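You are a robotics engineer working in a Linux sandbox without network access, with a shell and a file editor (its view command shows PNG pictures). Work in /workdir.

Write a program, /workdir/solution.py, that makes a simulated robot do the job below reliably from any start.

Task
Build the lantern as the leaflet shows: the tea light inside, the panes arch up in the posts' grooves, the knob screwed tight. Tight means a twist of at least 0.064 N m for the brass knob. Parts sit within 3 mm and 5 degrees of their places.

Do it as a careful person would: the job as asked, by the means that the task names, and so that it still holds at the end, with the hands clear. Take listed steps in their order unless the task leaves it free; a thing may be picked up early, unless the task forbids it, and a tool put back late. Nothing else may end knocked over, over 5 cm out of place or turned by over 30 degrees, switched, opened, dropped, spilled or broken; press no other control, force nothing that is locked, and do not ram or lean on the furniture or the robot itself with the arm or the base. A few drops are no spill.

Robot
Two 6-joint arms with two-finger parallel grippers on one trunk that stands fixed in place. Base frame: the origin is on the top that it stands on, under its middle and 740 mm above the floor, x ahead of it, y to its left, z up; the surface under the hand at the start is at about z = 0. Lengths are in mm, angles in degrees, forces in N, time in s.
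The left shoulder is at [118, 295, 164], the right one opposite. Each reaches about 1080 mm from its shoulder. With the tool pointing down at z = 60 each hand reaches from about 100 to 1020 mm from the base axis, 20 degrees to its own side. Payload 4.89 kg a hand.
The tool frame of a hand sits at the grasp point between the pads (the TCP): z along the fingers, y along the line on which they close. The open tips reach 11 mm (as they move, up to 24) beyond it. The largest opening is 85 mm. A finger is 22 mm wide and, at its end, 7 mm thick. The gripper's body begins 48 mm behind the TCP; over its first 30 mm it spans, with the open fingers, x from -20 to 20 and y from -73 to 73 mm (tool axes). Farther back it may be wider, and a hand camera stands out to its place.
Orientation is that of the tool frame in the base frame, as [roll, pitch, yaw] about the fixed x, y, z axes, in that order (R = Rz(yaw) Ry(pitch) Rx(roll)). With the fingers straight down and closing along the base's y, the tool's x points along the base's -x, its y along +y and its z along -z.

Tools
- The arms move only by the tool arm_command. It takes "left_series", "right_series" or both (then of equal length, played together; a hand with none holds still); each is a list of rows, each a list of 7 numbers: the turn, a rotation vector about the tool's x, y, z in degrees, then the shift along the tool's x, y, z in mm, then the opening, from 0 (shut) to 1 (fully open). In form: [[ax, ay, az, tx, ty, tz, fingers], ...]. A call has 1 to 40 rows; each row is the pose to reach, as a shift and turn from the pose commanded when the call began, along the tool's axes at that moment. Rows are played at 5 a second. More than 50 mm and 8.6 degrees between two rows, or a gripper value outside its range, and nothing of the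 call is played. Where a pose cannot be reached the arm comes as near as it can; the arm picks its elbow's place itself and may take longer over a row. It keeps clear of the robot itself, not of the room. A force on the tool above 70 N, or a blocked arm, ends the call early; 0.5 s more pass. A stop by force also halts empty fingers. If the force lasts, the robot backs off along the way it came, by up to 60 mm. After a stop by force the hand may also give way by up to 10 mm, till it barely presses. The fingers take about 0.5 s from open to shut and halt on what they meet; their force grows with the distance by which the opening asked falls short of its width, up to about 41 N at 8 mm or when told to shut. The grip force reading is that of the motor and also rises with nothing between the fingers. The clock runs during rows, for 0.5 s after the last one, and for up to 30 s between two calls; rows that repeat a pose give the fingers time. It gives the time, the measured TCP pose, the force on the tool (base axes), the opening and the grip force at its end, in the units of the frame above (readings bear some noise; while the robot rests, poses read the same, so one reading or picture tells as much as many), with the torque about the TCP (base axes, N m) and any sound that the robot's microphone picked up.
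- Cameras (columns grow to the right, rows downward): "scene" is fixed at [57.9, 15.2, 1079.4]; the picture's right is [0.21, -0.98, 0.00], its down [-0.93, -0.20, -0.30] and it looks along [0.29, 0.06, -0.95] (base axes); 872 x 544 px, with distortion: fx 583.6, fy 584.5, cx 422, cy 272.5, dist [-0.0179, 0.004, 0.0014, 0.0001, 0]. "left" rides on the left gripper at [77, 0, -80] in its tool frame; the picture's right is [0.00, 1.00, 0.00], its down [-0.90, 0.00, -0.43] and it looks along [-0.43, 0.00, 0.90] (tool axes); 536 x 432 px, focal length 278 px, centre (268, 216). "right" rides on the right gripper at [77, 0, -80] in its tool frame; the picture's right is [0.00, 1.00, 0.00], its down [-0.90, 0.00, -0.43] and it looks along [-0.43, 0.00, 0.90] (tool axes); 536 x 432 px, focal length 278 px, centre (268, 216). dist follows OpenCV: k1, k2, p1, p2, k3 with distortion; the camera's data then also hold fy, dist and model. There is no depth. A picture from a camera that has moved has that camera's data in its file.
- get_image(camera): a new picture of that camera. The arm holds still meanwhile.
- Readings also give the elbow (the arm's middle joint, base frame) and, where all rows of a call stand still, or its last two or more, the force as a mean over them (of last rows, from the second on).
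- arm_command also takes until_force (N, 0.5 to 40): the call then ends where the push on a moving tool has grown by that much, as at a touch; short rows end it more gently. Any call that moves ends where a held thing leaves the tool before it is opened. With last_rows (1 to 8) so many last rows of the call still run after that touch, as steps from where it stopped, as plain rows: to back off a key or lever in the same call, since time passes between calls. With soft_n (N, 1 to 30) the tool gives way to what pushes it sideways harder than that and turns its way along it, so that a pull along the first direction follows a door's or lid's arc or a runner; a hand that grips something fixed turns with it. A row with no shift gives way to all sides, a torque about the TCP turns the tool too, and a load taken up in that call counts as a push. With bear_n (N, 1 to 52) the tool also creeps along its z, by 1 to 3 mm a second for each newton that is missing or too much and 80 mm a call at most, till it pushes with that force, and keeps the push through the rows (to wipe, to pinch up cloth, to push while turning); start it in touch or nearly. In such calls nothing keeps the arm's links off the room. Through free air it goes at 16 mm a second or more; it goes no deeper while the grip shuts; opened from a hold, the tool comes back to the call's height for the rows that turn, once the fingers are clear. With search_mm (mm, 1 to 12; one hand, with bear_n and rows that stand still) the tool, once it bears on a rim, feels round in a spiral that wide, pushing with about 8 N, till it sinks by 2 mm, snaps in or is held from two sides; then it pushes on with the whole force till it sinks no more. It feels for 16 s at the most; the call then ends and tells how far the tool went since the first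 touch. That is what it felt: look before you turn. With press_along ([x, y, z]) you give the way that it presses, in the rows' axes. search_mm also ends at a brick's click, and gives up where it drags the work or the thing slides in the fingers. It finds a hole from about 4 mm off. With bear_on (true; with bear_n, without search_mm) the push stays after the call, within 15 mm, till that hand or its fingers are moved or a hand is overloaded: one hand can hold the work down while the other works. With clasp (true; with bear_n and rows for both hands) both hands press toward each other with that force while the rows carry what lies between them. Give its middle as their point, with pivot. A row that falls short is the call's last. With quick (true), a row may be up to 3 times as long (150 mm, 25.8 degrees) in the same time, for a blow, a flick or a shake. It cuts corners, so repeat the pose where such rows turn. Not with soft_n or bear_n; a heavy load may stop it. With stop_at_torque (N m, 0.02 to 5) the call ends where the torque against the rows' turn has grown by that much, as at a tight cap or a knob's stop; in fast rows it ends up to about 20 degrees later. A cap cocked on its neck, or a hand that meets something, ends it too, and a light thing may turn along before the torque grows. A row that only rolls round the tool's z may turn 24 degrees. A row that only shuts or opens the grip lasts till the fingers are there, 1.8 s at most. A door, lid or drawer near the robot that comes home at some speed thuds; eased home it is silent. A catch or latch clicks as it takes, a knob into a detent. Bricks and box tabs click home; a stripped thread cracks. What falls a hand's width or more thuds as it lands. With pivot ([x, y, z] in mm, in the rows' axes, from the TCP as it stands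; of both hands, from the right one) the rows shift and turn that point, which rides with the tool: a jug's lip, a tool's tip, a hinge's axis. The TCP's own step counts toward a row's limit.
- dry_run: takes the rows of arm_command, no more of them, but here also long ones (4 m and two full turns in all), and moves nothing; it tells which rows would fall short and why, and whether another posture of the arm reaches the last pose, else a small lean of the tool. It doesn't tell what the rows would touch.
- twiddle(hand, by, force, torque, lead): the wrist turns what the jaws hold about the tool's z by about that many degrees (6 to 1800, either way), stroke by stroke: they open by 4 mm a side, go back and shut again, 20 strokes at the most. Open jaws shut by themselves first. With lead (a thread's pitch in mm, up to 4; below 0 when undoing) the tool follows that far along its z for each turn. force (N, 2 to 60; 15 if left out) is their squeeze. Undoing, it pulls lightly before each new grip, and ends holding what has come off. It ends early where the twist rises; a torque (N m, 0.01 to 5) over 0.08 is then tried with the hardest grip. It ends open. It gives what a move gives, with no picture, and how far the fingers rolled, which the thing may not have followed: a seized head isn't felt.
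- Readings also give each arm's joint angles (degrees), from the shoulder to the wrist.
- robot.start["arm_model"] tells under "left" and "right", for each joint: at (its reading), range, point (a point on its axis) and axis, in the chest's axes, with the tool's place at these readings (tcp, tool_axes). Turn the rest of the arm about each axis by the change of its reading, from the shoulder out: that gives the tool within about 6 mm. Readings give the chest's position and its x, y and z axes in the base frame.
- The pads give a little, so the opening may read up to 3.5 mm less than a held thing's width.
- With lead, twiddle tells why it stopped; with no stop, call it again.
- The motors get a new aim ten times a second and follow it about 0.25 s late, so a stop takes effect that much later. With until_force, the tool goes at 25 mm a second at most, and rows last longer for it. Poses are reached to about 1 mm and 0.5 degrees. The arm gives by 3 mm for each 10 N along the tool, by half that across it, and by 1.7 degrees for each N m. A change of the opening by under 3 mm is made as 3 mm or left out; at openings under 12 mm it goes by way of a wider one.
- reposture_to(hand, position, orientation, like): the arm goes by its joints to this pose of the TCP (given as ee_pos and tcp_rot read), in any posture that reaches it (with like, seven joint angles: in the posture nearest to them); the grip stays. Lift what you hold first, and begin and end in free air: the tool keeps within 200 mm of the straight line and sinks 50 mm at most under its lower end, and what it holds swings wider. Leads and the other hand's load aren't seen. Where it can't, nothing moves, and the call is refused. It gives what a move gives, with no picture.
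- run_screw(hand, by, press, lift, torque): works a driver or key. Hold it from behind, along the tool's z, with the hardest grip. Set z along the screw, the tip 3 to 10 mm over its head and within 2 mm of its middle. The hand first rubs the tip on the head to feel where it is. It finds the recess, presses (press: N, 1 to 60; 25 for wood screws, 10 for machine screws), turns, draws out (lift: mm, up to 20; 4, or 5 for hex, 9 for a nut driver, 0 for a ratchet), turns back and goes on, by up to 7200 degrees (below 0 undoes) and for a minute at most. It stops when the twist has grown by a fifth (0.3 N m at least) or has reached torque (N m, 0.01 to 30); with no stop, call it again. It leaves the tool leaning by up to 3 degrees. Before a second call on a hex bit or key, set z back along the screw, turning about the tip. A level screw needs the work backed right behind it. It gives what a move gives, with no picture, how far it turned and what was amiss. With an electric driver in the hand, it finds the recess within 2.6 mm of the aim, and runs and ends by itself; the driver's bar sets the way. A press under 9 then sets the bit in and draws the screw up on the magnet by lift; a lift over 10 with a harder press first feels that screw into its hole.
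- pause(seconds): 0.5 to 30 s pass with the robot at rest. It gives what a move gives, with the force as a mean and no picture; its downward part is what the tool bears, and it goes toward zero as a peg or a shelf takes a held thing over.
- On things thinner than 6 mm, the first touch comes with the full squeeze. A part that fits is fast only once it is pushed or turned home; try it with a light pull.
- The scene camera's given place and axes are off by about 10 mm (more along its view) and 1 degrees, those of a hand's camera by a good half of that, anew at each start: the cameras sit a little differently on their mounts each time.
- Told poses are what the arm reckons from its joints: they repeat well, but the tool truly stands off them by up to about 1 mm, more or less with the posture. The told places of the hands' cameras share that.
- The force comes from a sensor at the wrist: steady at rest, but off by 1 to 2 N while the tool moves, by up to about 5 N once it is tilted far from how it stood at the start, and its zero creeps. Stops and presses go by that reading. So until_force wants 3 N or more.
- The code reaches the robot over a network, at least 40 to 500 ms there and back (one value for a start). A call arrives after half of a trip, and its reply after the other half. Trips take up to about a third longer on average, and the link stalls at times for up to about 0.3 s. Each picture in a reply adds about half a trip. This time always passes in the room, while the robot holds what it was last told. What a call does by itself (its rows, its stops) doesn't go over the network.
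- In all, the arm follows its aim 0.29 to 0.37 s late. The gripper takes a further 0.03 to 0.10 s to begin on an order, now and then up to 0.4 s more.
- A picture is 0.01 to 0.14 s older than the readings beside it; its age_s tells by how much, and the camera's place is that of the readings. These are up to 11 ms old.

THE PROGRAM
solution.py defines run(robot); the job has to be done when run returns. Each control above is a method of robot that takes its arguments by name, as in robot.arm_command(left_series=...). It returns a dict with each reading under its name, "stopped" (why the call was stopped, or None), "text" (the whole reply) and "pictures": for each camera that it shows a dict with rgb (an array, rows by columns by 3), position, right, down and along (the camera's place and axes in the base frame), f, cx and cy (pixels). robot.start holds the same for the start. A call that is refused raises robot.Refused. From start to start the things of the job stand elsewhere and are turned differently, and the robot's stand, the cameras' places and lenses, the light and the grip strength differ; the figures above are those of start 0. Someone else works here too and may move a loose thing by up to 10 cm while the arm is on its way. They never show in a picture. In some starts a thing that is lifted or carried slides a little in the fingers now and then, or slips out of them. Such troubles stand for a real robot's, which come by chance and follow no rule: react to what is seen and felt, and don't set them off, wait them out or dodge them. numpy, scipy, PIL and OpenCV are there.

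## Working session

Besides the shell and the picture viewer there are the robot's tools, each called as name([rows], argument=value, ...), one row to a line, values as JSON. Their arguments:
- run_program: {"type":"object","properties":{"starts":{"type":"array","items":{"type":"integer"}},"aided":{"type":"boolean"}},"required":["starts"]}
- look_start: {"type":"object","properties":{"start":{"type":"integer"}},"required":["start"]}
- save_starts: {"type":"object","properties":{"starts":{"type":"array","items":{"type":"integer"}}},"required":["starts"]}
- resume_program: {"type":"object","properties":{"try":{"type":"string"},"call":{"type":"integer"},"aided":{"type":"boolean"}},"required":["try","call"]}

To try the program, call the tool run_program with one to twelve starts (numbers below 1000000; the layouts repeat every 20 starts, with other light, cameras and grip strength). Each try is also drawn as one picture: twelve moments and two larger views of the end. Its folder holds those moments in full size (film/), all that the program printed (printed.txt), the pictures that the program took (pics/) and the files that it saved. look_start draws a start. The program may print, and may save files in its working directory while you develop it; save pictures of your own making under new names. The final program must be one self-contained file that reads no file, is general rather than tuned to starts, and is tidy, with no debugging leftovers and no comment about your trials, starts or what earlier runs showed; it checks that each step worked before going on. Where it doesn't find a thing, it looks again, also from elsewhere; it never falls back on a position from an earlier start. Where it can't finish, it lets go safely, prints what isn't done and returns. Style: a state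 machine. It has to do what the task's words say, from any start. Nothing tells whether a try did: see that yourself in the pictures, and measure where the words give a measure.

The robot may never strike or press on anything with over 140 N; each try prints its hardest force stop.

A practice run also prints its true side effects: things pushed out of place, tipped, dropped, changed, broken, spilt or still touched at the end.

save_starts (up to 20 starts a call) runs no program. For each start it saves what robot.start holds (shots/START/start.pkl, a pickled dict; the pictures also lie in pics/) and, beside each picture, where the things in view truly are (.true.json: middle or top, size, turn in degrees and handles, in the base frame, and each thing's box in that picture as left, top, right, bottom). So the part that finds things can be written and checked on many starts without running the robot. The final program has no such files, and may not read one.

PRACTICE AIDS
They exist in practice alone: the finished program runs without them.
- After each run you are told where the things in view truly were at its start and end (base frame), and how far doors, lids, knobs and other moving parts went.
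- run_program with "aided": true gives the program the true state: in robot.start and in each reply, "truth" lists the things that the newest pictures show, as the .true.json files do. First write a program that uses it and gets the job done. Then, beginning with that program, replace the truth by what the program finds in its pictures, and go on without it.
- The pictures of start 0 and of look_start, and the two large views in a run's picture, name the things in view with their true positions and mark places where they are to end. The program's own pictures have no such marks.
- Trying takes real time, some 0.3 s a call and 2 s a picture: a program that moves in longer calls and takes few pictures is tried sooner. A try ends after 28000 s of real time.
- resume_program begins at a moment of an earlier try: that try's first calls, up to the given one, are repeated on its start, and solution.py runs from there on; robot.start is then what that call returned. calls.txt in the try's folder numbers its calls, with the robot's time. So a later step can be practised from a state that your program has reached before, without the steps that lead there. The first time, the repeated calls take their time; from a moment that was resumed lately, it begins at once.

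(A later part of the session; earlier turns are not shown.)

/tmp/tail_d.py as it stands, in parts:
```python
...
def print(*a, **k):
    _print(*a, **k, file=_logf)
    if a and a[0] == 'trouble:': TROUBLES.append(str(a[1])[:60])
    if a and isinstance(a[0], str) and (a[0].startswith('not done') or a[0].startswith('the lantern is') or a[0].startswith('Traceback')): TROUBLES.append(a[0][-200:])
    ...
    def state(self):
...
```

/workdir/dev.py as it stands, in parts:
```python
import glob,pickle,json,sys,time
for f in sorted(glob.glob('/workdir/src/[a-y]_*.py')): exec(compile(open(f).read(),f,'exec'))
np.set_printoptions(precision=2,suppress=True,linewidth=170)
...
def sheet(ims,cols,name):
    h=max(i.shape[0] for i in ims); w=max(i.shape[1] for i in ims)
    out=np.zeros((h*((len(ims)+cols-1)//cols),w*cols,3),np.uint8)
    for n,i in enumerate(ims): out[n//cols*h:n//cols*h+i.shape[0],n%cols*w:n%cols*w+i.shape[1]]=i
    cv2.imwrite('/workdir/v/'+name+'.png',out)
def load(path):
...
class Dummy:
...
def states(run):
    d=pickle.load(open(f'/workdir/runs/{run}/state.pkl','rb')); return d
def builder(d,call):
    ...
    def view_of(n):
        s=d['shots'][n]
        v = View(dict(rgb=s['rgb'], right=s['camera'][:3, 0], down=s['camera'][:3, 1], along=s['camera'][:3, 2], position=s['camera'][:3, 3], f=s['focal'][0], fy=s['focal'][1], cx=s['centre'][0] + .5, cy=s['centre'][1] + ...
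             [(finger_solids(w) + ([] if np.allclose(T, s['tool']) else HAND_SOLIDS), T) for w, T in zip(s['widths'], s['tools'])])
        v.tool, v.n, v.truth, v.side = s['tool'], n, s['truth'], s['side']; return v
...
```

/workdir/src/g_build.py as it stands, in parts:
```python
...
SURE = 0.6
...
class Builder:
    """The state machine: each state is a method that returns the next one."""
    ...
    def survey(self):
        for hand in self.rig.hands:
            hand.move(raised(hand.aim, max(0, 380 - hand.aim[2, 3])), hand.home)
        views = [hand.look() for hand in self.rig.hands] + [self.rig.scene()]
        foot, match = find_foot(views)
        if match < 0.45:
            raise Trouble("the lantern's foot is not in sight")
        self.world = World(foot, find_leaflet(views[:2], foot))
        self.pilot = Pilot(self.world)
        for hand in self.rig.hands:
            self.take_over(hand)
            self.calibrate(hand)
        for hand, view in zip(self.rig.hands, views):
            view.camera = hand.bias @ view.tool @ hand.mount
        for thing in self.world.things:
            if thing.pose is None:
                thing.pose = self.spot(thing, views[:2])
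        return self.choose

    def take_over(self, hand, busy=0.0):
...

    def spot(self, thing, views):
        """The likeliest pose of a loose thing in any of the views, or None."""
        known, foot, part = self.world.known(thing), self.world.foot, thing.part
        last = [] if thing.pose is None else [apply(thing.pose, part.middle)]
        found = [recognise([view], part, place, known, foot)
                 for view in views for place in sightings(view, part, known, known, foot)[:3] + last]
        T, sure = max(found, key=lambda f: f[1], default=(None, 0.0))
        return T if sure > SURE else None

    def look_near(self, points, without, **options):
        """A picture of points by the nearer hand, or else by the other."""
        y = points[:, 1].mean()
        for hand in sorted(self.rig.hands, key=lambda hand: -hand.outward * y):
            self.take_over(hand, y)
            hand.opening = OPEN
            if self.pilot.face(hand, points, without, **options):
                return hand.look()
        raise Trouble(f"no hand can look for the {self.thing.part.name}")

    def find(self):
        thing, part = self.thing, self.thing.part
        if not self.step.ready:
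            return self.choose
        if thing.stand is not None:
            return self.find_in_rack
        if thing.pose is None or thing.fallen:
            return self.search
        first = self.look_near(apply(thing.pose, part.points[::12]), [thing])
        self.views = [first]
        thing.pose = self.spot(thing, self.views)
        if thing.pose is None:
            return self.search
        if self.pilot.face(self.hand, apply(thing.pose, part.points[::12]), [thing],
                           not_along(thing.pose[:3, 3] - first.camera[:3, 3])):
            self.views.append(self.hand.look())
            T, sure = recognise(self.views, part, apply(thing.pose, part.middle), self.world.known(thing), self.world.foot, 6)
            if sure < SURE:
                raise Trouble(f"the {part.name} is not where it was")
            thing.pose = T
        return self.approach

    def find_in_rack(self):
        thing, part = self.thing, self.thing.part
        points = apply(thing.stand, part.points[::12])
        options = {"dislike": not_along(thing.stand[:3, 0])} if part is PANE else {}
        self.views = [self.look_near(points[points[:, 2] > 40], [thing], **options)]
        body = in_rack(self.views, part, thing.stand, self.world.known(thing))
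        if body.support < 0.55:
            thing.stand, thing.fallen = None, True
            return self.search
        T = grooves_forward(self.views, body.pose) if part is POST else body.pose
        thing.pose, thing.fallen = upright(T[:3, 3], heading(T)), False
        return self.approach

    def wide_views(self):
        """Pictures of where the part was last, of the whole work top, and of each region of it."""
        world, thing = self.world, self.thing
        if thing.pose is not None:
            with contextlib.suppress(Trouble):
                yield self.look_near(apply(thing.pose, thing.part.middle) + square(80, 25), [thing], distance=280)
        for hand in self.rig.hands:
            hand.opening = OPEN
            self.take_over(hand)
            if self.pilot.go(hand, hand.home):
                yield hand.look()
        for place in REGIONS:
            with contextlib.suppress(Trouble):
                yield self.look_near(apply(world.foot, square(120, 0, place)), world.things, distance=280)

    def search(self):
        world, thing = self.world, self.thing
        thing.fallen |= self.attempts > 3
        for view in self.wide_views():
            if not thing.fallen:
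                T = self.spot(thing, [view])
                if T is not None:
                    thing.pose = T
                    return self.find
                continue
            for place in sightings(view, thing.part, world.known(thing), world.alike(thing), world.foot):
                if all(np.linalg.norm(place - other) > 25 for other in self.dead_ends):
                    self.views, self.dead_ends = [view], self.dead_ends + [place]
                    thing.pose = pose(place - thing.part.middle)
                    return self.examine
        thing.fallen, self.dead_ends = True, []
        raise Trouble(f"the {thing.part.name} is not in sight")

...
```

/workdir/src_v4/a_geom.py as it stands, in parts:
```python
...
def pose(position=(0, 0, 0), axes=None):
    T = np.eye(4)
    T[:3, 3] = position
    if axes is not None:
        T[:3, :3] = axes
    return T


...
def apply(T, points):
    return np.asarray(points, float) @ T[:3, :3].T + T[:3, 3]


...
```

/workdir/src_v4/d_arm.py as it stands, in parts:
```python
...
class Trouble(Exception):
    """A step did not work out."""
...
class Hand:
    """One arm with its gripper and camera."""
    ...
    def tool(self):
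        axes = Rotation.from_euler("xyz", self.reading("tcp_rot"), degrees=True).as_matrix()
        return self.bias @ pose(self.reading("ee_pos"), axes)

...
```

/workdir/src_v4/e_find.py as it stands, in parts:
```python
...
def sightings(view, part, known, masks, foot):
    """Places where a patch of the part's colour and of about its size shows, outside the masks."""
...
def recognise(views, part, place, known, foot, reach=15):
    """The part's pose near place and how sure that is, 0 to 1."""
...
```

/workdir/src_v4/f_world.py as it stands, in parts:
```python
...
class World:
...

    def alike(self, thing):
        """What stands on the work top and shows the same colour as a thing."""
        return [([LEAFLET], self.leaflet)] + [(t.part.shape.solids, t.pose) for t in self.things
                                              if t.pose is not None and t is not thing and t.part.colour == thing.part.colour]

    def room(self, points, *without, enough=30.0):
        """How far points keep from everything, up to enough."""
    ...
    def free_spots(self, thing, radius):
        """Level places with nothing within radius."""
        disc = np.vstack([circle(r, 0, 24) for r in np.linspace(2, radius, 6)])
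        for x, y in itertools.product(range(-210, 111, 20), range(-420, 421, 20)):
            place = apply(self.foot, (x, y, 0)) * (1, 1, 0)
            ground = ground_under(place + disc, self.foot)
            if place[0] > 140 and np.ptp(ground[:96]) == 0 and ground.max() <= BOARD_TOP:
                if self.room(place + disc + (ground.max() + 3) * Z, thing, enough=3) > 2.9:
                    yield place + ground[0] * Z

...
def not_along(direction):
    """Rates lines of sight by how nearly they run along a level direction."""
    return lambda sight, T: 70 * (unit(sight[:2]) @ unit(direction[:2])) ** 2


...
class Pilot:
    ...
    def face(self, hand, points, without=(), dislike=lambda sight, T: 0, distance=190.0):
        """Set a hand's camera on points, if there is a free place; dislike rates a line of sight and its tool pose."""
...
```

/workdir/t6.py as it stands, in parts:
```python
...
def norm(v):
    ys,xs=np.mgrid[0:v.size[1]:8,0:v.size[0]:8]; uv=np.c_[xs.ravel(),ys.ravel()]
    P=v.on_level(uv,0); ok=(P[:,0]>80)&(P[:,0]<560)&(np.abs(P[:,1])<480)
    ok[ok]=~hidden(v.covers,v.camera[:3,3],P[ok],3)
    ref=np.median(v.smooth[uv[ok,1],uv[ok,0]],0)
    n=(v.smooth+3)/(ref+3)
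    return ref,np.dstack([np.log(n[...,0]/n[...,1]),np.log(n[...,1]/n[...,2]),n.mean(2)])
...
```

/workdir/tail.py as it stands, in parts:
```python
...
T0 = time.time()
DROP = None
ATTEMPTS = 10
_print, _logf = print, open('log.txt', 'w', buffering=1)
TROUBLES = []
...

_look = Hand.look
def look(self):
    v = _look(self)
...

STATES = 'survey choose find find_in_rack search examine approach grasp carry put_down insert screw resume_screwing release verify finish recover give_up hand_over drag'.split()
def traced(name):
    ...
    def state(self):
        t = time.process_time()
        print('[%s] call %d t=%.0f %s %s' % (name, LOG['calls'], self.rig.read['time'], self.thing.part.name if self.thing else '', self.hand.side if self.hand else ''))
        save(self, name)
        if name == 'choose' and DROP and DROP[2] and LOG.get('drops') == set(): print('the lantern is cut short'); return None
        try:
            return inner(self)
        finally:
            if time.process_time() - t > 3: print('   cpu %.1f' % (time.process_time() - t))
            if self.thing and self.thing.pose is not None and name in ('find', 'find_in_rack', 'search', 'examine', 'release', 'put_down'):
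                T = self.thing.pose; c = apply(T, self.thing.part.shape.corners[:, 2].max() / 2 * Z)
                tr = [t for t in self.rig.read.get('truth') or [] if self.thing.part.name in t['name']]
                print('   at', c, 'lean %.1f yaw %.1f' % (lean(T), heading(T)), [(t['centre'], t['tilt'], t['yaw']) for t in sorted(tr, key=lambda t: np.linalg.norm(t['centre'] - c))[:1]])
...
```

View /workdir/runs/021_start16/film.png

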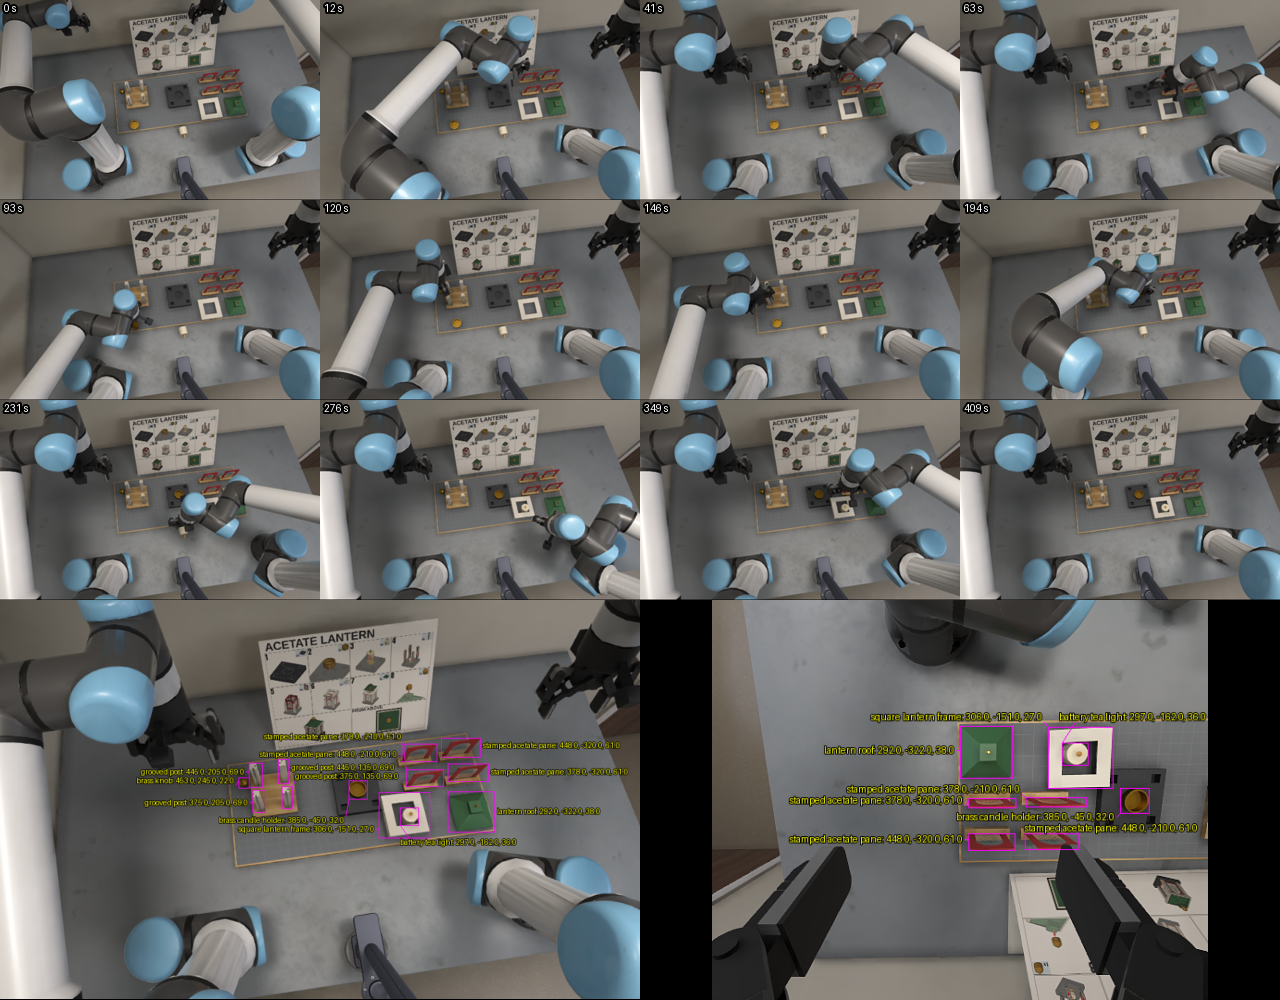

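```bash
cd /workdir && grep -vE "fit |true-held" runs/021_start16/log.txt | sed -n 1,70p | cut -c1-200
```

```text
[survey] call 0 t=0  
     mount [ 5.16 -4.5   4.18  0.22  0.06 -0.17] [0.37 0.38 0.52 0.06 0.08 0.15]
     mount [ 2.74  5.38 11.05  0.47 -0.14  0.55] [0.33 0.37 0.52 0.06 0.08 0.15]
   cpu 24.7
[choose] call 51 t=63  right
[find] call 51 t=63 candle holder right
   cpu 4.5
   at [263.45 197.14  18.91] lean 0.1 yaw 1.7 [([264.0, 197.0, 19.0], 0, 158.0)]
[approach] call 59 t=93 candle holder left
[grasp] call 61 t=99 candle holder left
[carry] call 65 t=106 candle holder left
DROPS {0, 1, 2}
DROP candle holder 5 of 25 at [269.82 184.88 134.25]
trouble: forced drop
[recover] call 68 t=110 candle holder left
[find] call 70 t=113 candle holder left
   at [269.82 184.84  19.  ] lean 0.0 yaw 0.0 [([270.0, 184.0, 19.0], 0, 144.0)]
[search] call 70 t=113 candle holder left
   at [452.92 244.15  17.99] lean 0.0 yaw 0.0 [([270.0, 184.0, 19.0], 0, 144.0)]
[examine] call 73 t=115 candle holder left
   cpu 5.6
   at [456.49 243.57  28.26] lean 88.8 yaw 175.1 [([270.0, 184.0, 19.0], 0, 144.0)]
[search] call 77 t=123 candle holder left
   at [259.   190.15  40.36] lean 0.0 yaw 0.0 [([270.0, 184.0, 19.0], 0, 144.0)]
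[examine] call 91 t=140 candle holder left
   cpu 20.9
   at [270.26 184.33  19.26] lean 0.4 yaw 125.7 [([270.0, 184.0, 19.0], 0, 144.0)]
[approach] call 101 t=171 candle holder left
[grasp] call 103 t=182 candle holder left
[carry] call 107 t=189 candle holder left
[insert] call 109 t=194 candle holder left
insert candle holder [0 0] above 0.45 [-0.2 -0.1  1.6]
[release] call 118 t=206 candle holder left
   at [385.12 -45.41  32.44] lean 0.2 yaw 0.0 [([385.0, -45.0, 32.0], 0, 18.0)]
[verify] call 120 t=209 candle holder left
seated candle holder [ 1.09 -0.53 -0.53 -0.52 -1.52  0.  ] 0.9 220 0.9 1.6
[choose] call 122 t=209 candle holder left
[find] call 122 t=209 tea light left
[search] call 122 t=209 tea light left
   cpu 3.5
   at [193.18 -36.78  18.81] lean 90.0 yaw -167.6 [([194.0, -36.0, 19.0], 91, -85.0)]
[find] call 127 t=217 tea light left
   cpu 5.4
   at [193.2  -35.57  17.59] lean 90.0 yaw 175.2 [([194.0, -36.0, 19.0], 91, -85.0)]
[approach] call 133 t=231 tea light right
   cpu 7.7
[grasp] call 136 t=248 tea light right
[carry] call 140 t=255 tea light right
[put_down] call 140 t=255 tea light right
   at [ 296.18 -189.83   41.46] lean 32.1 yaw -90.1 [([292.0, -156.0, 40.0], 21, -36.0)]
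[find] call 147 t=268 tea light right
   at [ 296.18 -189.83   41.46] lean 32.1 yaw -90.1 [([292.0, -156.0, 40.0], 21, -36.0)]
[search] call 147 t=268 tea light right
   at [ 239.96 -242.5    35.46] lean 0.0 yaw 0.0 [([297.0, -162.0, 36.0], 0, -36.0)]
[examine] call 150 t=271 tea light right
   cpu 5.0
   at [ 270.89 -163.93   25.3 ] lean 95.8 yaw 85.3 [([297.0, -162.0, 36.0], 0, -36.0)]
[search] call 153 t=276 tea light right
   at [493.05  51.08  35.22] lean 0.0 yaw 0.0 [([297.0, -162.0, 36.0], 0, -36.0)]
[examine] call 156 t=282 tea light right
   cpu 4.9
   at [384.77 -45.33  37.48] lean 175.3 yaw -107.7 [([297.0, -162.0, 36.0], 0, -36.0)]
[search] call 161 t=289 tea light left
   at [499.81   8.9   35.83] lean 0.0 yaw 0.0 [([297.0, -162.0, 36.0], 0, -36.0)]
[examine] call 166 t=300 tea light right
   cpu 11.1
   at [565.14 -99.23  21.08] lean 88.1 yaw -161.8 [([297.0, -162.0, 36.0], 0, -36.0)]
[search] call 176 t=322 tea light right
   at [ 571.87 -288.6    26.  ] lean 0.0 yaw 0.0 [([297.0, -162.0, 36.0], 0, -36.0)]
[examine] call 179 t=330 tea light right
```

```bash
cd /workdir && cat runs/021_start16/calls.txt | sed -n 135,152p | cut -c1-250; cat > t35.py <<'EOF'
from dev import *
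d=states('021_start16')
b=builder(d,140); print(b.name,[(t.part.name,None if t.pose is None else t.pose[:3,3]) for t in b.world.things[:5]])
print(b.hold, b.grip.slant, b.grip.kind)
n=b.nshots
ims=[]
for k in range(n-1,n+3):
    v=b.view_of(k); print(k,v.tool[:3,3],v.tool[:3,2],[(t['name'],t['centre'],t['tilt']) for t in v.truth if 'frame' in t['name'] or 'light' in t['name']]); ims.append(v.rgb[:,:,::-1])
sheet(ims,2,'a')
EOF
python3 t35.py
```

```text
135 246.3 s arm_command
136 248.1 s arm_command
137 248.2 s get_image
138 251.4 s arm_command
139 253.0 s arm_command
140 254.8 s arm_command
141 255.6 s dry_run
142 260.1 s arm_command
143 260.2 s get_image
144 262.6 s arm_command
145 264.9 s arm_command
146 266.4 s arm_command
147 268.4 s arm_command
148 268.7 s dry_run
149 271.1 s arm_command
150 271.2 s get_image
151 271.5 s dry_run
152 275.6 s arm_command
put_down [('frame', None), ('roof', array([ 293.15, -321.5 ,    8.88])), ('candle holder', array([384.76, -44.98,  22.  ])), ('tea light', None), ('knob', array([277.4 , 178.19,  16.1 ]))]
[[  0.     0.     1.   -18.  ]
 [  0.15  -0.99   0.    -0.  ]
 [  0.99   0.15  -0.    14.8 ]
 [  0.     0.     0.     1.  ]] 89.99999999999999 (1, 0, 90.0)
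38 [202.24 -35.89  73.62] [-0.  0. -1.] [('battery tea light', [194.0, -36.0, 19.0], 91), ('square lantern frame', [295.0, -190.0, 16.0], 0)]
39 [ 293.48 -172.57   66.62] [ 0.13 -0.84 -0.53] [('battery tea light', [296.0, -192.0, 65.0], 39), ('square lantern frame', [295.0, -190.0, 16.0], 0)]
40 [ 297.8  -236.17  239.82] [ 0. -0. -1.] [('battery tea light', [297.0, -162.0, 36.0], 0), ('square lantern frame', [306.0, -151.0, 27.0], 10)]
41 [ 171.89 -206.9   174.62] [ 0.23 -0.13 -0.97] [('battery tea light', [297.0, -162.0, 36.0], 0), ('square lantern frame', [306.0, -151.0, 27.0], 10)]
```

View /workdir/v/a.png

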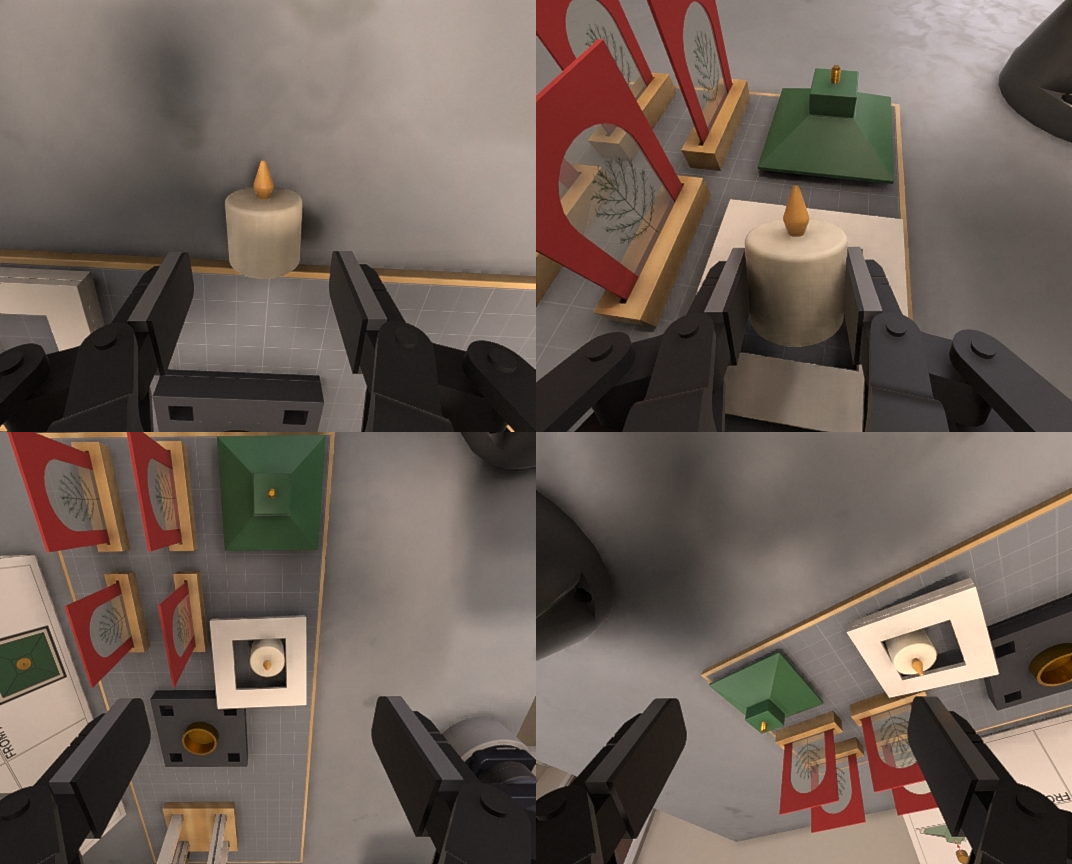

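```bash
cd /workdir && ls shots | tr '\n' ' '; ls shots/16 shots/16/pics; cat > t36.py <<'EOF'
from dev import *
import os
def truth(start):
    out={}
    for f in glob.glob('shots/%d/pics/*.true.json'%(start%20)):
        j=json.load(open(f)); j=j if isinstance(j,list) else j.get('things',j)
        for t in j: out[t['name']]=t
    return out
if __name__=='__main__':
  for r in sorted(glob.glob('runs/0[12][06789]_*')+glob.glob('runs/021_*')):
    run=os.path.basename(r)
    if not os.path.exists(r+'/state.pkl'): continue
    d=states(run); cs=[c for c,(nm,_,n) in sorted(d['saved'].items()) if nm in('choose','find','search')]
    if not cs: continue
    try: b=builder(d,cs[0])
    except Exception as e: print(run,e); continue
    T=truth(int(run.split('start')[1])); s=''
    for th in b.world.things[:5]:
        t=[v for k,v in T.items() if th.part.name in k and 'lantern foot' not in k]
        if th.pose is None: s+=' %s:None'%th.part.name; continue
        c=apply(th.pose,th.part.middle)
        e=np.linalg.norm((c-t[0]['centre'])[:2]) if t else -1
        if e>8 or e<0: s+=' %s:%.0f'%(th.part.name,e)
    print(run,s)
EOF
python3 t36.py
```

```text
0 1 10 11 12 13 14 15 16 17 18 19 2 3 4 5 6 7 8 9 shots/16:
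pics
start.pkl

shots/16/pics:
000_left.json
000_left.png
000_left.true.json
000_right.json
000_right.png
000_right.true.json
000_scene.json
000_scene.png
000_scene.true.json
016_start0 
016_start19  tea light:10
016_start5  tea light:9
016_start6  candle holder:340 knob:None
017_start5  tea light:9
018_start1 
018_start2  candle holder:None
018_start3 
018_start4  frame:None tea light:283
018_start6  frame:None
018_start7 
019_start10 
019_start11 
019_start12  candle holder:None tea light:None
019_start13 
019_start8  candle holder:None
019_start9  tea light:None
020_start20 
020_start21 
020_start22  candle holder:None
020_start23  frame:None tea light:None
020_start24  frame:None tea light:283
020_start25  tea light:9
020_start26 
020_start27 
020_start28  candle holder:None tea light:None
020_start29  tea light:None
020_start36  tea light:10
020_start39  tea light:9
021_start14 
021_start15 
021_start16  frame:None candle holder:188 tea light:None knob:194
021_start17  candle holder:None
021_start18 
021_start19  tea light:10
021_start2  candle holder:151 knob:None
021_start7 
```

```bash
cd /workdir && cat > t37.py <<'EOF'
from dev import *
from t36 import truth
import os
runs=sorted(glob.glob('runs/01[89]_*')+glob.glob('runs/02[01]_*')+glob.glob('runs/016_start6'))[int(sys.argv[1])::2]
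out=[]
for r in runs:
    run=os.path.basename(r); d=states(run); cs=[c for c,(nm,_,n) in sorted(d['saved'].items()) if nm in('choose','find','search')]
    b=builder(d,cs[0]); T=truth(int(run.split('start')[1]))
    views=[b.view_of(k) for k in range(b.nshots)]
    for v in views:
        h=b.rig.hands[v.side=='right']; v.camera=h.bias@v.tool@h.mount
    for th in b.world.things[:5]: th.pose=None
    for th in b.world.things[:5]:
        t=[v for k,v in T.items() if th.part.name in k and 'lantern foot' not in k][0]
        known=b.world.known(th); res=[]
        for k,v in enumerate(views[:2]):
            for place in sightings(v,th.part,known,known,b.world.foot)[:3]:
                P,s=recognise([v],th.part,place,known,b.world.foot)
                res.append((k,round(s,2),int(np.linalg.norm((apply(P,th.part.middle)-t['centre'])[:2]))))
        good=max([s for k,s,e in res if e<14],default=0); bad=max([(s,e) for k,s,e in res if e>=14],default=(0,0))
        out.append((run,th.part.name,good,bad))
        if good<0.7 or bad[0]>0.5: print(run,th.part.name,t['centre'],'good',good,'bad',bad,flush=True)
EOF
(python3 t37.py 0 > /tmp/a.txt 2>&1 & python3 t37.py 1 > /tmp/b.txt 2>&1; wait); cat /tmp/a.txt /tmp/b.txt | sort -k2,2 -k1,1
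```

```text
016_start6 candle holder [151.0, 187.0, 19.0] good 0.8 bad (np.float32(0.79), 353)
018_start1 candle holder [289.0, 258.0, 19.0] good 0.66 bad (0, 0)
018_start2 candle holder [282.0, 286.0, 19.0] good 0 bad (np.float32(0.6), 153)
018_start4 candle holder [205.0, 3.0, 10.0] good 0.98 bad (np.float32(0.62), 151)
018_start6 candle holder [151.0, 187.0, 19.0] good 0.78 bad (np.float32(0.78), 354)
018_start7 candle holder [168.0, 200.0, 15.0] good 0.81 bad (np.float32(0.58), 61)
019_start10 candle holder [234.0, 30.0, 19.0] good 0.97 bad (np.float32(0.88), 294)
019_start12 candle holder [204.0, 316.0, 19.0] good 0 bad (np.float32(0.32), 116)
019_start8 candle holder [206.0, 310.0, 10.0] good 0 bad (np.float32(0.45), 236)
020_start22 candle holder [282.0, 286.0, 19.0] good 0 bad (np.float32(0.49), 152)
020_start24 candle holder [205.0, 3.0, 10.0] good 0.95 bad (np.float32(0.59), 154)
020_start26 candle holder [151.0, 187.0, 19.0] good 1.0 bad (np.float32(0.8), 338)
020_start28 candle holder [206.0, 310.0, 10.0] good 0 bad (np.float32(0.48), 229)
020_start36 candle holder [264.0, 197.0, 19.0] good 1.0 bad (np.float32(0.71), 183)
021_start14 candle holder [229.0, 190.0, 17.0] good 0.87 bad (0.64, 143)
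021_start15 candle holder [301.0, 246.0, 19.0] good 1.0 bad (np.float32(0.57), 71)
021_start16 candle holder [264.0, 197.0, 19.0] good 0.61 bad (np.float32(0.64), 184)
021_start17 candle holder [247.0, 315.0, 19.0] good 0 bad (np.float32(0.48), 259)
021_start18 candle holder [279.0, 178.0, 19.0] good 1.0 bad (np.float32(0.95), 361)
021_start19 candle holder [309.0, 331.0, 19.0] good 1.0 bad (np.float32(0.53), 146)
021_start2 candle holder [282.0, 286.0, 19.0] good 0 bad (np.float32(0.62), 151)
021_start7 candle holder [168.0, 200.0, 15.0] good 0.79 bad (np.float32(0.6), 59)
018_start4 frame [243.0, -208.0, 16.0] good 0 bad (np.float32(0.37), 39)
020_start24 frame [243.0, -208.0, 16.0] good 0 bad (np.float32(0.26), 59)
021_start16 frame [295.0, -190.0, 16.0] good 0 bad (np.float32(0.49), 23)
018_start1 knob [220.0, 289.0, 13.0] good 0.71 bad (np.float32(0.62), 87)
018_start3 knob [264.0, 46.0, 22.0] good 0.97 bad (np.float32(0.54), 97)
018_start7 knob [194.0, 147.0, 22.0] good 0.96 bad (np.float32(0.99), 46)
019_start11 knob [239.0, -30.0, 22.0] good 0.95 bad (np.float32(0.53), 99)
020_start23 knob [264.0, 46.0, 22.0] good 0.94 bad (np.float32(0.51), 100)
020_start25 knob [210.0, -70.0, 13.0] good 0.9 bad (np.float32(0.56), 454)
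020_start26 knob [165.0, -151.0, 22.0] good 0.99 bad (np.float32(0.89), 322)
020_start27 knob [194.0, 147.0, 22.0] good 0.87 bad (np.float32(0.69), 38)
020_start36 knob [453.0, 245.0, 22.0] good 0.93 bad (np.float32(0.85), 196)
021_start14 knob [220.0, 51.0, 13.0] good 0.91 bad (np.float32(0.9), 121)
021_start16 knob [453.0, 245.0, 22.0] good 0.93 bad (np.float32(0.74), 193)
021_start18 knob [221.0, -176.0, 17.0] good 0.93 bad (np.float32(0.55), 355)
021_start19 knob [240.0, 188.0, 22.0] good 0.86 bad (np.float32(0.51), 164)
021_start7 knob [194.0, 147.0, 22.0] good 0.96 bad (np.float32(0.72), 41)
019_start8 roof [528.0, -222.0, 36.0] good 0.93 bad (np.float32(0.86), 17)
020_start24 roof [305.0, -372.0, 38.0] good 0.94 bad (np.float32(0.55), 288)
021_start17 roof [292.0, -222.0, 38.0] good 0.94 bad (np.float32(0.58), 18)
018_start4 tea light [242.0, -88.0, 36.0] good 0 bad (np.float32(0.88), 281)
019_start10 tea light [160.0, -84.0, 27.0] good 0 bad (np.float32(0.64), 418)
019_start12 tea light [168.0, 219.0, 31.0] good 0 bad (np.float32(0.41), 350)
019_start9 tea light [442.0, 282.0, 36.0] good 0 bad (np.float32(0.39), 66)
020_start23 tea light [207.0, 153.0, 27.0] good 0 bad (np.float32(0.43), 369)
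020_start24 tea light [242.0, -88.0, 36.0] good 0 bad (np.float32(0.92), 282)
020_start28 tea light [259.0, 227.0, 36.0] good 0 bad (np.float32(0.48), 90)
020_start29 tea light [442.0, 282.0, 36.0] good 0 bad (np.float32(0.29), 348)
021_start15 tea light [208.0, 179.0, 27.0] good 0.84 bad (np.float32(0.55), 367)
021_start16 tea light [194.0, -36.0, 19.0] good 0 bad (0.34, 416)
021_start18 tea light [211.0, 204.0, 27.0] good 0 bad (0.31, 424)
021_start7 tea light [279.0, 107.0, 36.0] good 0.93 bad (np.float32(0.54), 252)
```

```bash
cd /workdir && cat > ed.py <<'EOF'
def sub(f,a,b):
    f='/workdir/src/'+f; s=open(f).read(); assert s.count(a)==1,(f,a,s.count(a))
    open(f,'w').write(s.replace(a,b))
EOF
python3 - <<'EOF'
from ed import sub
g='g_build.py'
sub(g,'''        for hand, view in zip(self.rig.hands, views):
            view.camera = hand.bias @ view.tool @ hand.mount
        for thing in self.world.things:
            if thing.pose is None:
                thing.pose = self.spot(thing, views[:2])
        return self.choose
''','''        return self.take_stock

    def take_stock(self):
        """Find all loose parts, so that the hands and their loads can keep clear of them."""
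        for view in self.overviews():
            for thing in self.world.missing():
                thing.pose = self.spot(thing, view)
                with contextlib.suppress(Trouble):
                    self.locate(thing)
            if not self.world.missing():
                break
        return self.choose
''')
sub(g,'''    def spot(self, thing, views):
        """The likeliest pose of a loose thing in any of the views, or None."""
        known, foot, part = self.world.known(thing), self.world.foot, thing.part
        last = [] if thing.pose is None else [apply(thing.pose, part.middle)]
        found = [recognise([view], part, place, known, foot)
                 for view in views for place in sightings(view, part, known, known, foot)[:3] + last]
''','''    def spot(self, thing, view):
        """The likeliest pose of a loose thing in a view, or None."""
        known, foot, part = self.world.known(thing), self.world.foot, thing.part
        last = [] if thing.pose is None else [apply(thing.pose, part.middle)]
        found = [recognise([view], part, place, known, foot) for place in sightings(view, part, known, known, foot)[:3] + last]
''')
sub(g,'''        raise Trouble(f"no hand can look for the {self.thing.part.name}")
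''','''        raise Trouble(f"no hand can look at {np.round(points.mean(0))}")

    def locate(self, thing):
        """Look at a loose thing from two sides; its pose is None unless both views bear it out."""
        part, world = thing.part, self.world
        if thing.pose is not None:
            self.views = [self.look_near(apply(thing.pose, part.points[::12]), [thing])]
            thing.pose = self.spot(thing, self.views[0])
        if thing.pose is not None and self.pilot.face(self.hand, apply(thing.pose, part.points[::12]), [thing],
                                                      not_along((thing.pose - self.views[0].camera)[:3, 3])):
            self.views.append(self.hand.look())
            T, sure = recognise(self.views, part, apply(thing.pose, part.middle), world.known(thing), world.foot, 6)
            thing.pose = T if sure > SURE else None
''')
a=open('/workdir/src/'+g).read()
i=a.index("    def find(self):"); j=a.index("    def find_in_rack(self):")
sub(g,a[i:j],'''    def find(self):
        thing = self.thing
        if not self.step.ready:
            return self.choose
        if thing.stand is not None:
            return self.find_in_rack
        if not thing.fallen:
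            self.locate(thing)
        return self.search if thing.pose is None or thing.fallen else self.approach

''')
sub(g,'''    def wide_views(self):
        """Pictures of where the part was last, of the whole work top, and of each region of it."""
        world, thing = self.world, self.thing
        if thing.pose is not None:
''','''    def overviews(self):
        """Pictures of where the part was last, of the whole work top, and of each region of it."""
        world, thing = self.world, self.thing
        if thing and thing.pose is not None:
''')
sub(g,"for view in self.wide_views():","for view in self.overviews():")
sub(g,"T = self.spot(thing, [view])","T = self.spot(thing, view)")
sub('f_world.py','''    def alike(self, thing):''','''    def missing(self):
        return [thing for thing in self.things if thing.pose is None]

    def alike(self, thing):''')
sub('f_world.py','''                if self.room(place + disc + (ground.max() + 3) * Z, thing, enough=3) > 2.9:
''','''                if all(self.room(place + disc + (ground.max() + z) * Z, thing, enough=3) > 2.9 for z in (3, 12)):
''')
EOF
sed -i "s/^STATES = 'survey choose/STATES = 'survey take_stock choose/" tail.py
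python3 - <<'EOF'
s=open('/workdir/tail.py').read()
s=s.replace("""        if name == 'choose' and DROP and""","""        if name == 'choose' and self.step is None:
            print('STOCK', [(t.part.name[:6], None if t.pose is None else apply(t.pose, t.part.middle).round().tolist()) for t in self.world.things[:5]])
            if STOCK_ONLY: print('the lantern is only surveyed'); return None
        if name == 'choose' and DROP and""").replace("DROP = None\n","DROP = None\nSTOCK_ONLY = False\n")
s=s.replace("_look = Hand.look\n","""_locate = Builder.locate
def locate(self, thing):
    before = thing.pose
    _locate(self, thing)
    if before is not None: print('   locate', thing.part.name, before[:3, 3], '->', None if thing.pose is None else thing.pose[:3, 3])
Builder.locate = locate
_look = Hand.look
""")
open('/workdir/tail.py','w').write(s)
EOF
sed "s/^STOCK_ONLY = False/STOCK_ONLY = True/" tail.py > /tmp/tail_s.py; ./mk.sh /tmp/tail_s.py; for s in 2 7 14 15 17 18 19; do N=12 ./drops.sh runs/021_start$s; done
```

```text
== runs/021_start2
DROP candle holder 6 of 16 at [293.87 251.11 169.29]
[examine] 73 left  at [294.48 250.42 19.29] lean 0.4 yaw 103.3 [([295.0, 250.0, 19.0], 0, -143.0)]
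[approach] 82 left [grasp] 84 left [carry] 88 left DROP tea light 1 of 9 at [221.53 -25.78 47.47]
[examine] 126 right  at [190.02 -26.06 19.55] lean 91.3 yaw 147.4 [([191.0, -26.0, 19.0], 91, -91.0)]
[approach] 135 right [grasp] 138 right [carry] 142 right [put_down] 142 right  at [ 174.03 -139.75 32.87] lean 31.9 yaw -135.1 [([180.0, -116.0, 27.0], 0, 34.0)]
[examine] 152 right  at [ 179.75 -115.87 26.61] lean 1.0 yaw 123.3 [([180.0, -116.0, 27.0], 0, 34.0)]
[approach] 163 right [grasp] 165 right [carry] 169 right DROP post 3 of 33 at [374.2 184.4 157.58]
[find_in_rack] 269 left [approach] 272 left [grasp] 274 left [carry] 278 left 
== runs/021_start7
DROP candle holder 7 of 13 at [239.96 116.09 132.87]
[examine] 73 left  at [ 94.51 124.3 10.78] lean 1.2 yaw 62.5 [([95.0, 124.0, 10.0], 0, -109.0)]
[approach] 82 left [grasp] 84 left [carry] 88 left DROP tea light 7 of 23 at [290.46 85.69 119.77]
[examine] 126 left  at [290.24 85.74 35.3 ] lean 0.6 yaw -167.9 [([290.0, 86.0, 36.0], 0, 74.0)]
[approach] 136 left [grasp] 139 left [carry] 143 left DROP post 16 of 33 at [313.02 88.98 254.35]
[find_in_rack] 239 left [examine] 245 left  at [311.85 90.48 68.9 ] lean 0.0 yaw 100.3 [([312.0, 90.0, 69.0], 0, -81.0)]
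[approach] 256 left [grasp] 259 left [carry] 263 left 
== runs/021_start14
DROP candle holder 1 of 17 at [228.77 190.11 42.33]
[examine] 74 left  at [228.53 190.15 17.09] lean 22.4 yaw 69.4 [([228.0, 190.0, 17.0], 22, 25.0)]
[approach] 84 left [grasp] 86 left [carry] 90 left DROP tea light 13 of 20 at [347.33 -18.56 120.13]
[examine] 129 right  at [359.38 40.36 27.3 ] lean 89.2 yaw 116.1 [([360.0, 41.0, 28.0], 91, -154.0)]
[approach] 141 left [grasp] 143 left [carry] 147 left [put_down] 147 left  at [294.96 29.29 40.94] lean 31.8 yaw 89.9 [([296.0, 10.0, 36.0], 0, -157.0)]
[examine] 157 left  at [295.97 9.87 35.08] lean 0.6 yaw 22.9 [([296.0, 10.0, 36.0], 0, -157.0)]
[approach] 168 left [grasp] 170 left [carry] 174 left DROP post 16 of 33 at [362.4 -10.96 254.1 ]
[find_in_rack] 259 left [examine] 267 right  at [363. -11.55 68.73] lean 0.2 yaw -95.5 [([363.0, -11.0, 69.0], 0, 82.0)]
[approach] 278 right [grasp] 280 right [carry] 284 right 
== runs/021_start15
DROP candle holder 2 of 31 at [300.63 245.53 75.38]
[examine] 72 left  at [300.36 246.2 19.45] lean 1.1 yaw -4.1 [([300.0, 246.0, 19.0], 0, 180.0)]
[approach] 82 left [grasp] 84 left [carry] 88 left DROP tea light 7 of 16 at [266.98 138.09 120.14]
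[examine] 125 left  at [266.27 137.65 35.42] lean 0.1 yaw 129.1 [([267.0, 138.0, 36.0], 0, -156.0)]
[approach] 136 left [grasp] 138 left [carry] 142 left DROP post 18 of 18 at [424.39 15.3 113.91]
[find_in_rack] 262 left [examine] 268 left  at [486.6 11.29 25.34] lean 74.6 yaw -2.3 [([487.0, 11.0, 25.0], 106, -93.0)]
[approach] 280 left [grasp] 282 left [carry] 286 left [hand_over] 286 left [carry] 298 right 
== runs/021_start17
DROP candle holder 11 of 26 at [294.41 222.86 133.49]
[examine] 90 left  at [292.91 221.75 19.49] lean 1.9 yaw -0.8 [([293.0, 222.0, 19.0], 0, -95.0)]
[approach] 101 left [grasp] 103 left [carry] 107 left DROP tea light 11 of 16 at [414.02 112.44 189.94]
[examine] 145 left  at [454.25 156.05 27.02] lean 89.3 yaw 103.5 [([454.0, 156.0, 28.0], 91, -175.0)]
[approach] 155 left [grasp] 157 left [carry] 161 left [put_down] 161 left  at [296.02 219.78 40.96] lean 31.8 yaw 90.1 [([293.0, 200.0, 36.0], 0, 159.0)]
[examine] 171 left  at [293.31 200.5 34.91] lean 0.4 yaw -40.0 [([293.0, 200.0, 36.0], 0, 159.0)]
[approach] 182 left [grasp] 186 left [carry] 190 left DROP post 12 of 27 at [437.13 180.34 148.81]
[find_in_rack] 222 left [examine] 228 left  at [437.8 180.12 68.68] lean 0.1 yaw -69.2 [([438.0, 180.0, 69.0], 0, 111.0)]
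[approach] 238 left [grasp] 240 left [carry] 244 left 
== runs/021_start18
DROP candle holder 9 of 15 at [339.25 50.61 168.84]
[examine] 73 left  at [339.63 50.58 19.4 ] lean 0.2 yaw -162.8 [([339.0, 51.0, 19.0], 0, 165.0)]
[approach] 84 left [grasp] 86 left [carry] 90 left DROP tea light 9 of 16 at [297.53 79.23 120.11]
[examine] 127 left  at [297.71 79.56 35.61] lean 0.6 yaw 104.3 [([297.0, 80.0, 36.0], 0, -139.0)]
[approach] 137 left [grasp] 139 left [carry] 143 left DROP post 10 of 20 at [403.38 117.37 219.08]
[find_in_rack] 201 left [examine] 207 left  at [409.05 52.76 29.39] lean 78.1 yaw 178.6 [([409.0, 53.0, 29.0], 78, -2.0)]
[approach] 218 left [grasp] 220 left [carry] 224 left [hand_over] 224 left [carry] 237 right 
== runs/021_start19
DROP candle holder 15 of 16 at [385.28 54.67 99.43]
[examine] 71 left  at [384.7 54.46 31.87] lean 0.5 yaw -127.4 [([385.0, 55.0, 32.0], 0, 170.0)]
[choose] 82 left [approach] 88 left [grasp] 94 left [carry] 98 left [hand_over] 98 left [carry] 110 right DROP tea light 1 of 10 at [379.29 4.98 285.13]
[examine] 120 left  at [433.53 -30.57 28.54] lean 90.7 yaw -6.1 [([433.0, -30.0, 28.0], 91, -97.0)]
[approach] 132 right [grasp] 135 right [carry] 139 right [put_down] 139 right  at [196.19 -90.96 32.39] lean 31.8 yaw -89.8 [([200.0, -62.0, 27.0], 0, 111.0)]
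[examine] 149 right  at [200.01 -61.89 26.76] lean 0.8 yaw 179.4 [([200.0, -62.0, 27.0], 0, 111.0)]
[approach] 159 right [grasp] 161 right [carry] 165 right DROP post 3 of 42 at [444.9 306. 156.07]
[find_in_rack] 235 left [approach] 238 left [grasp] 240 left [carry] 244 left 
```

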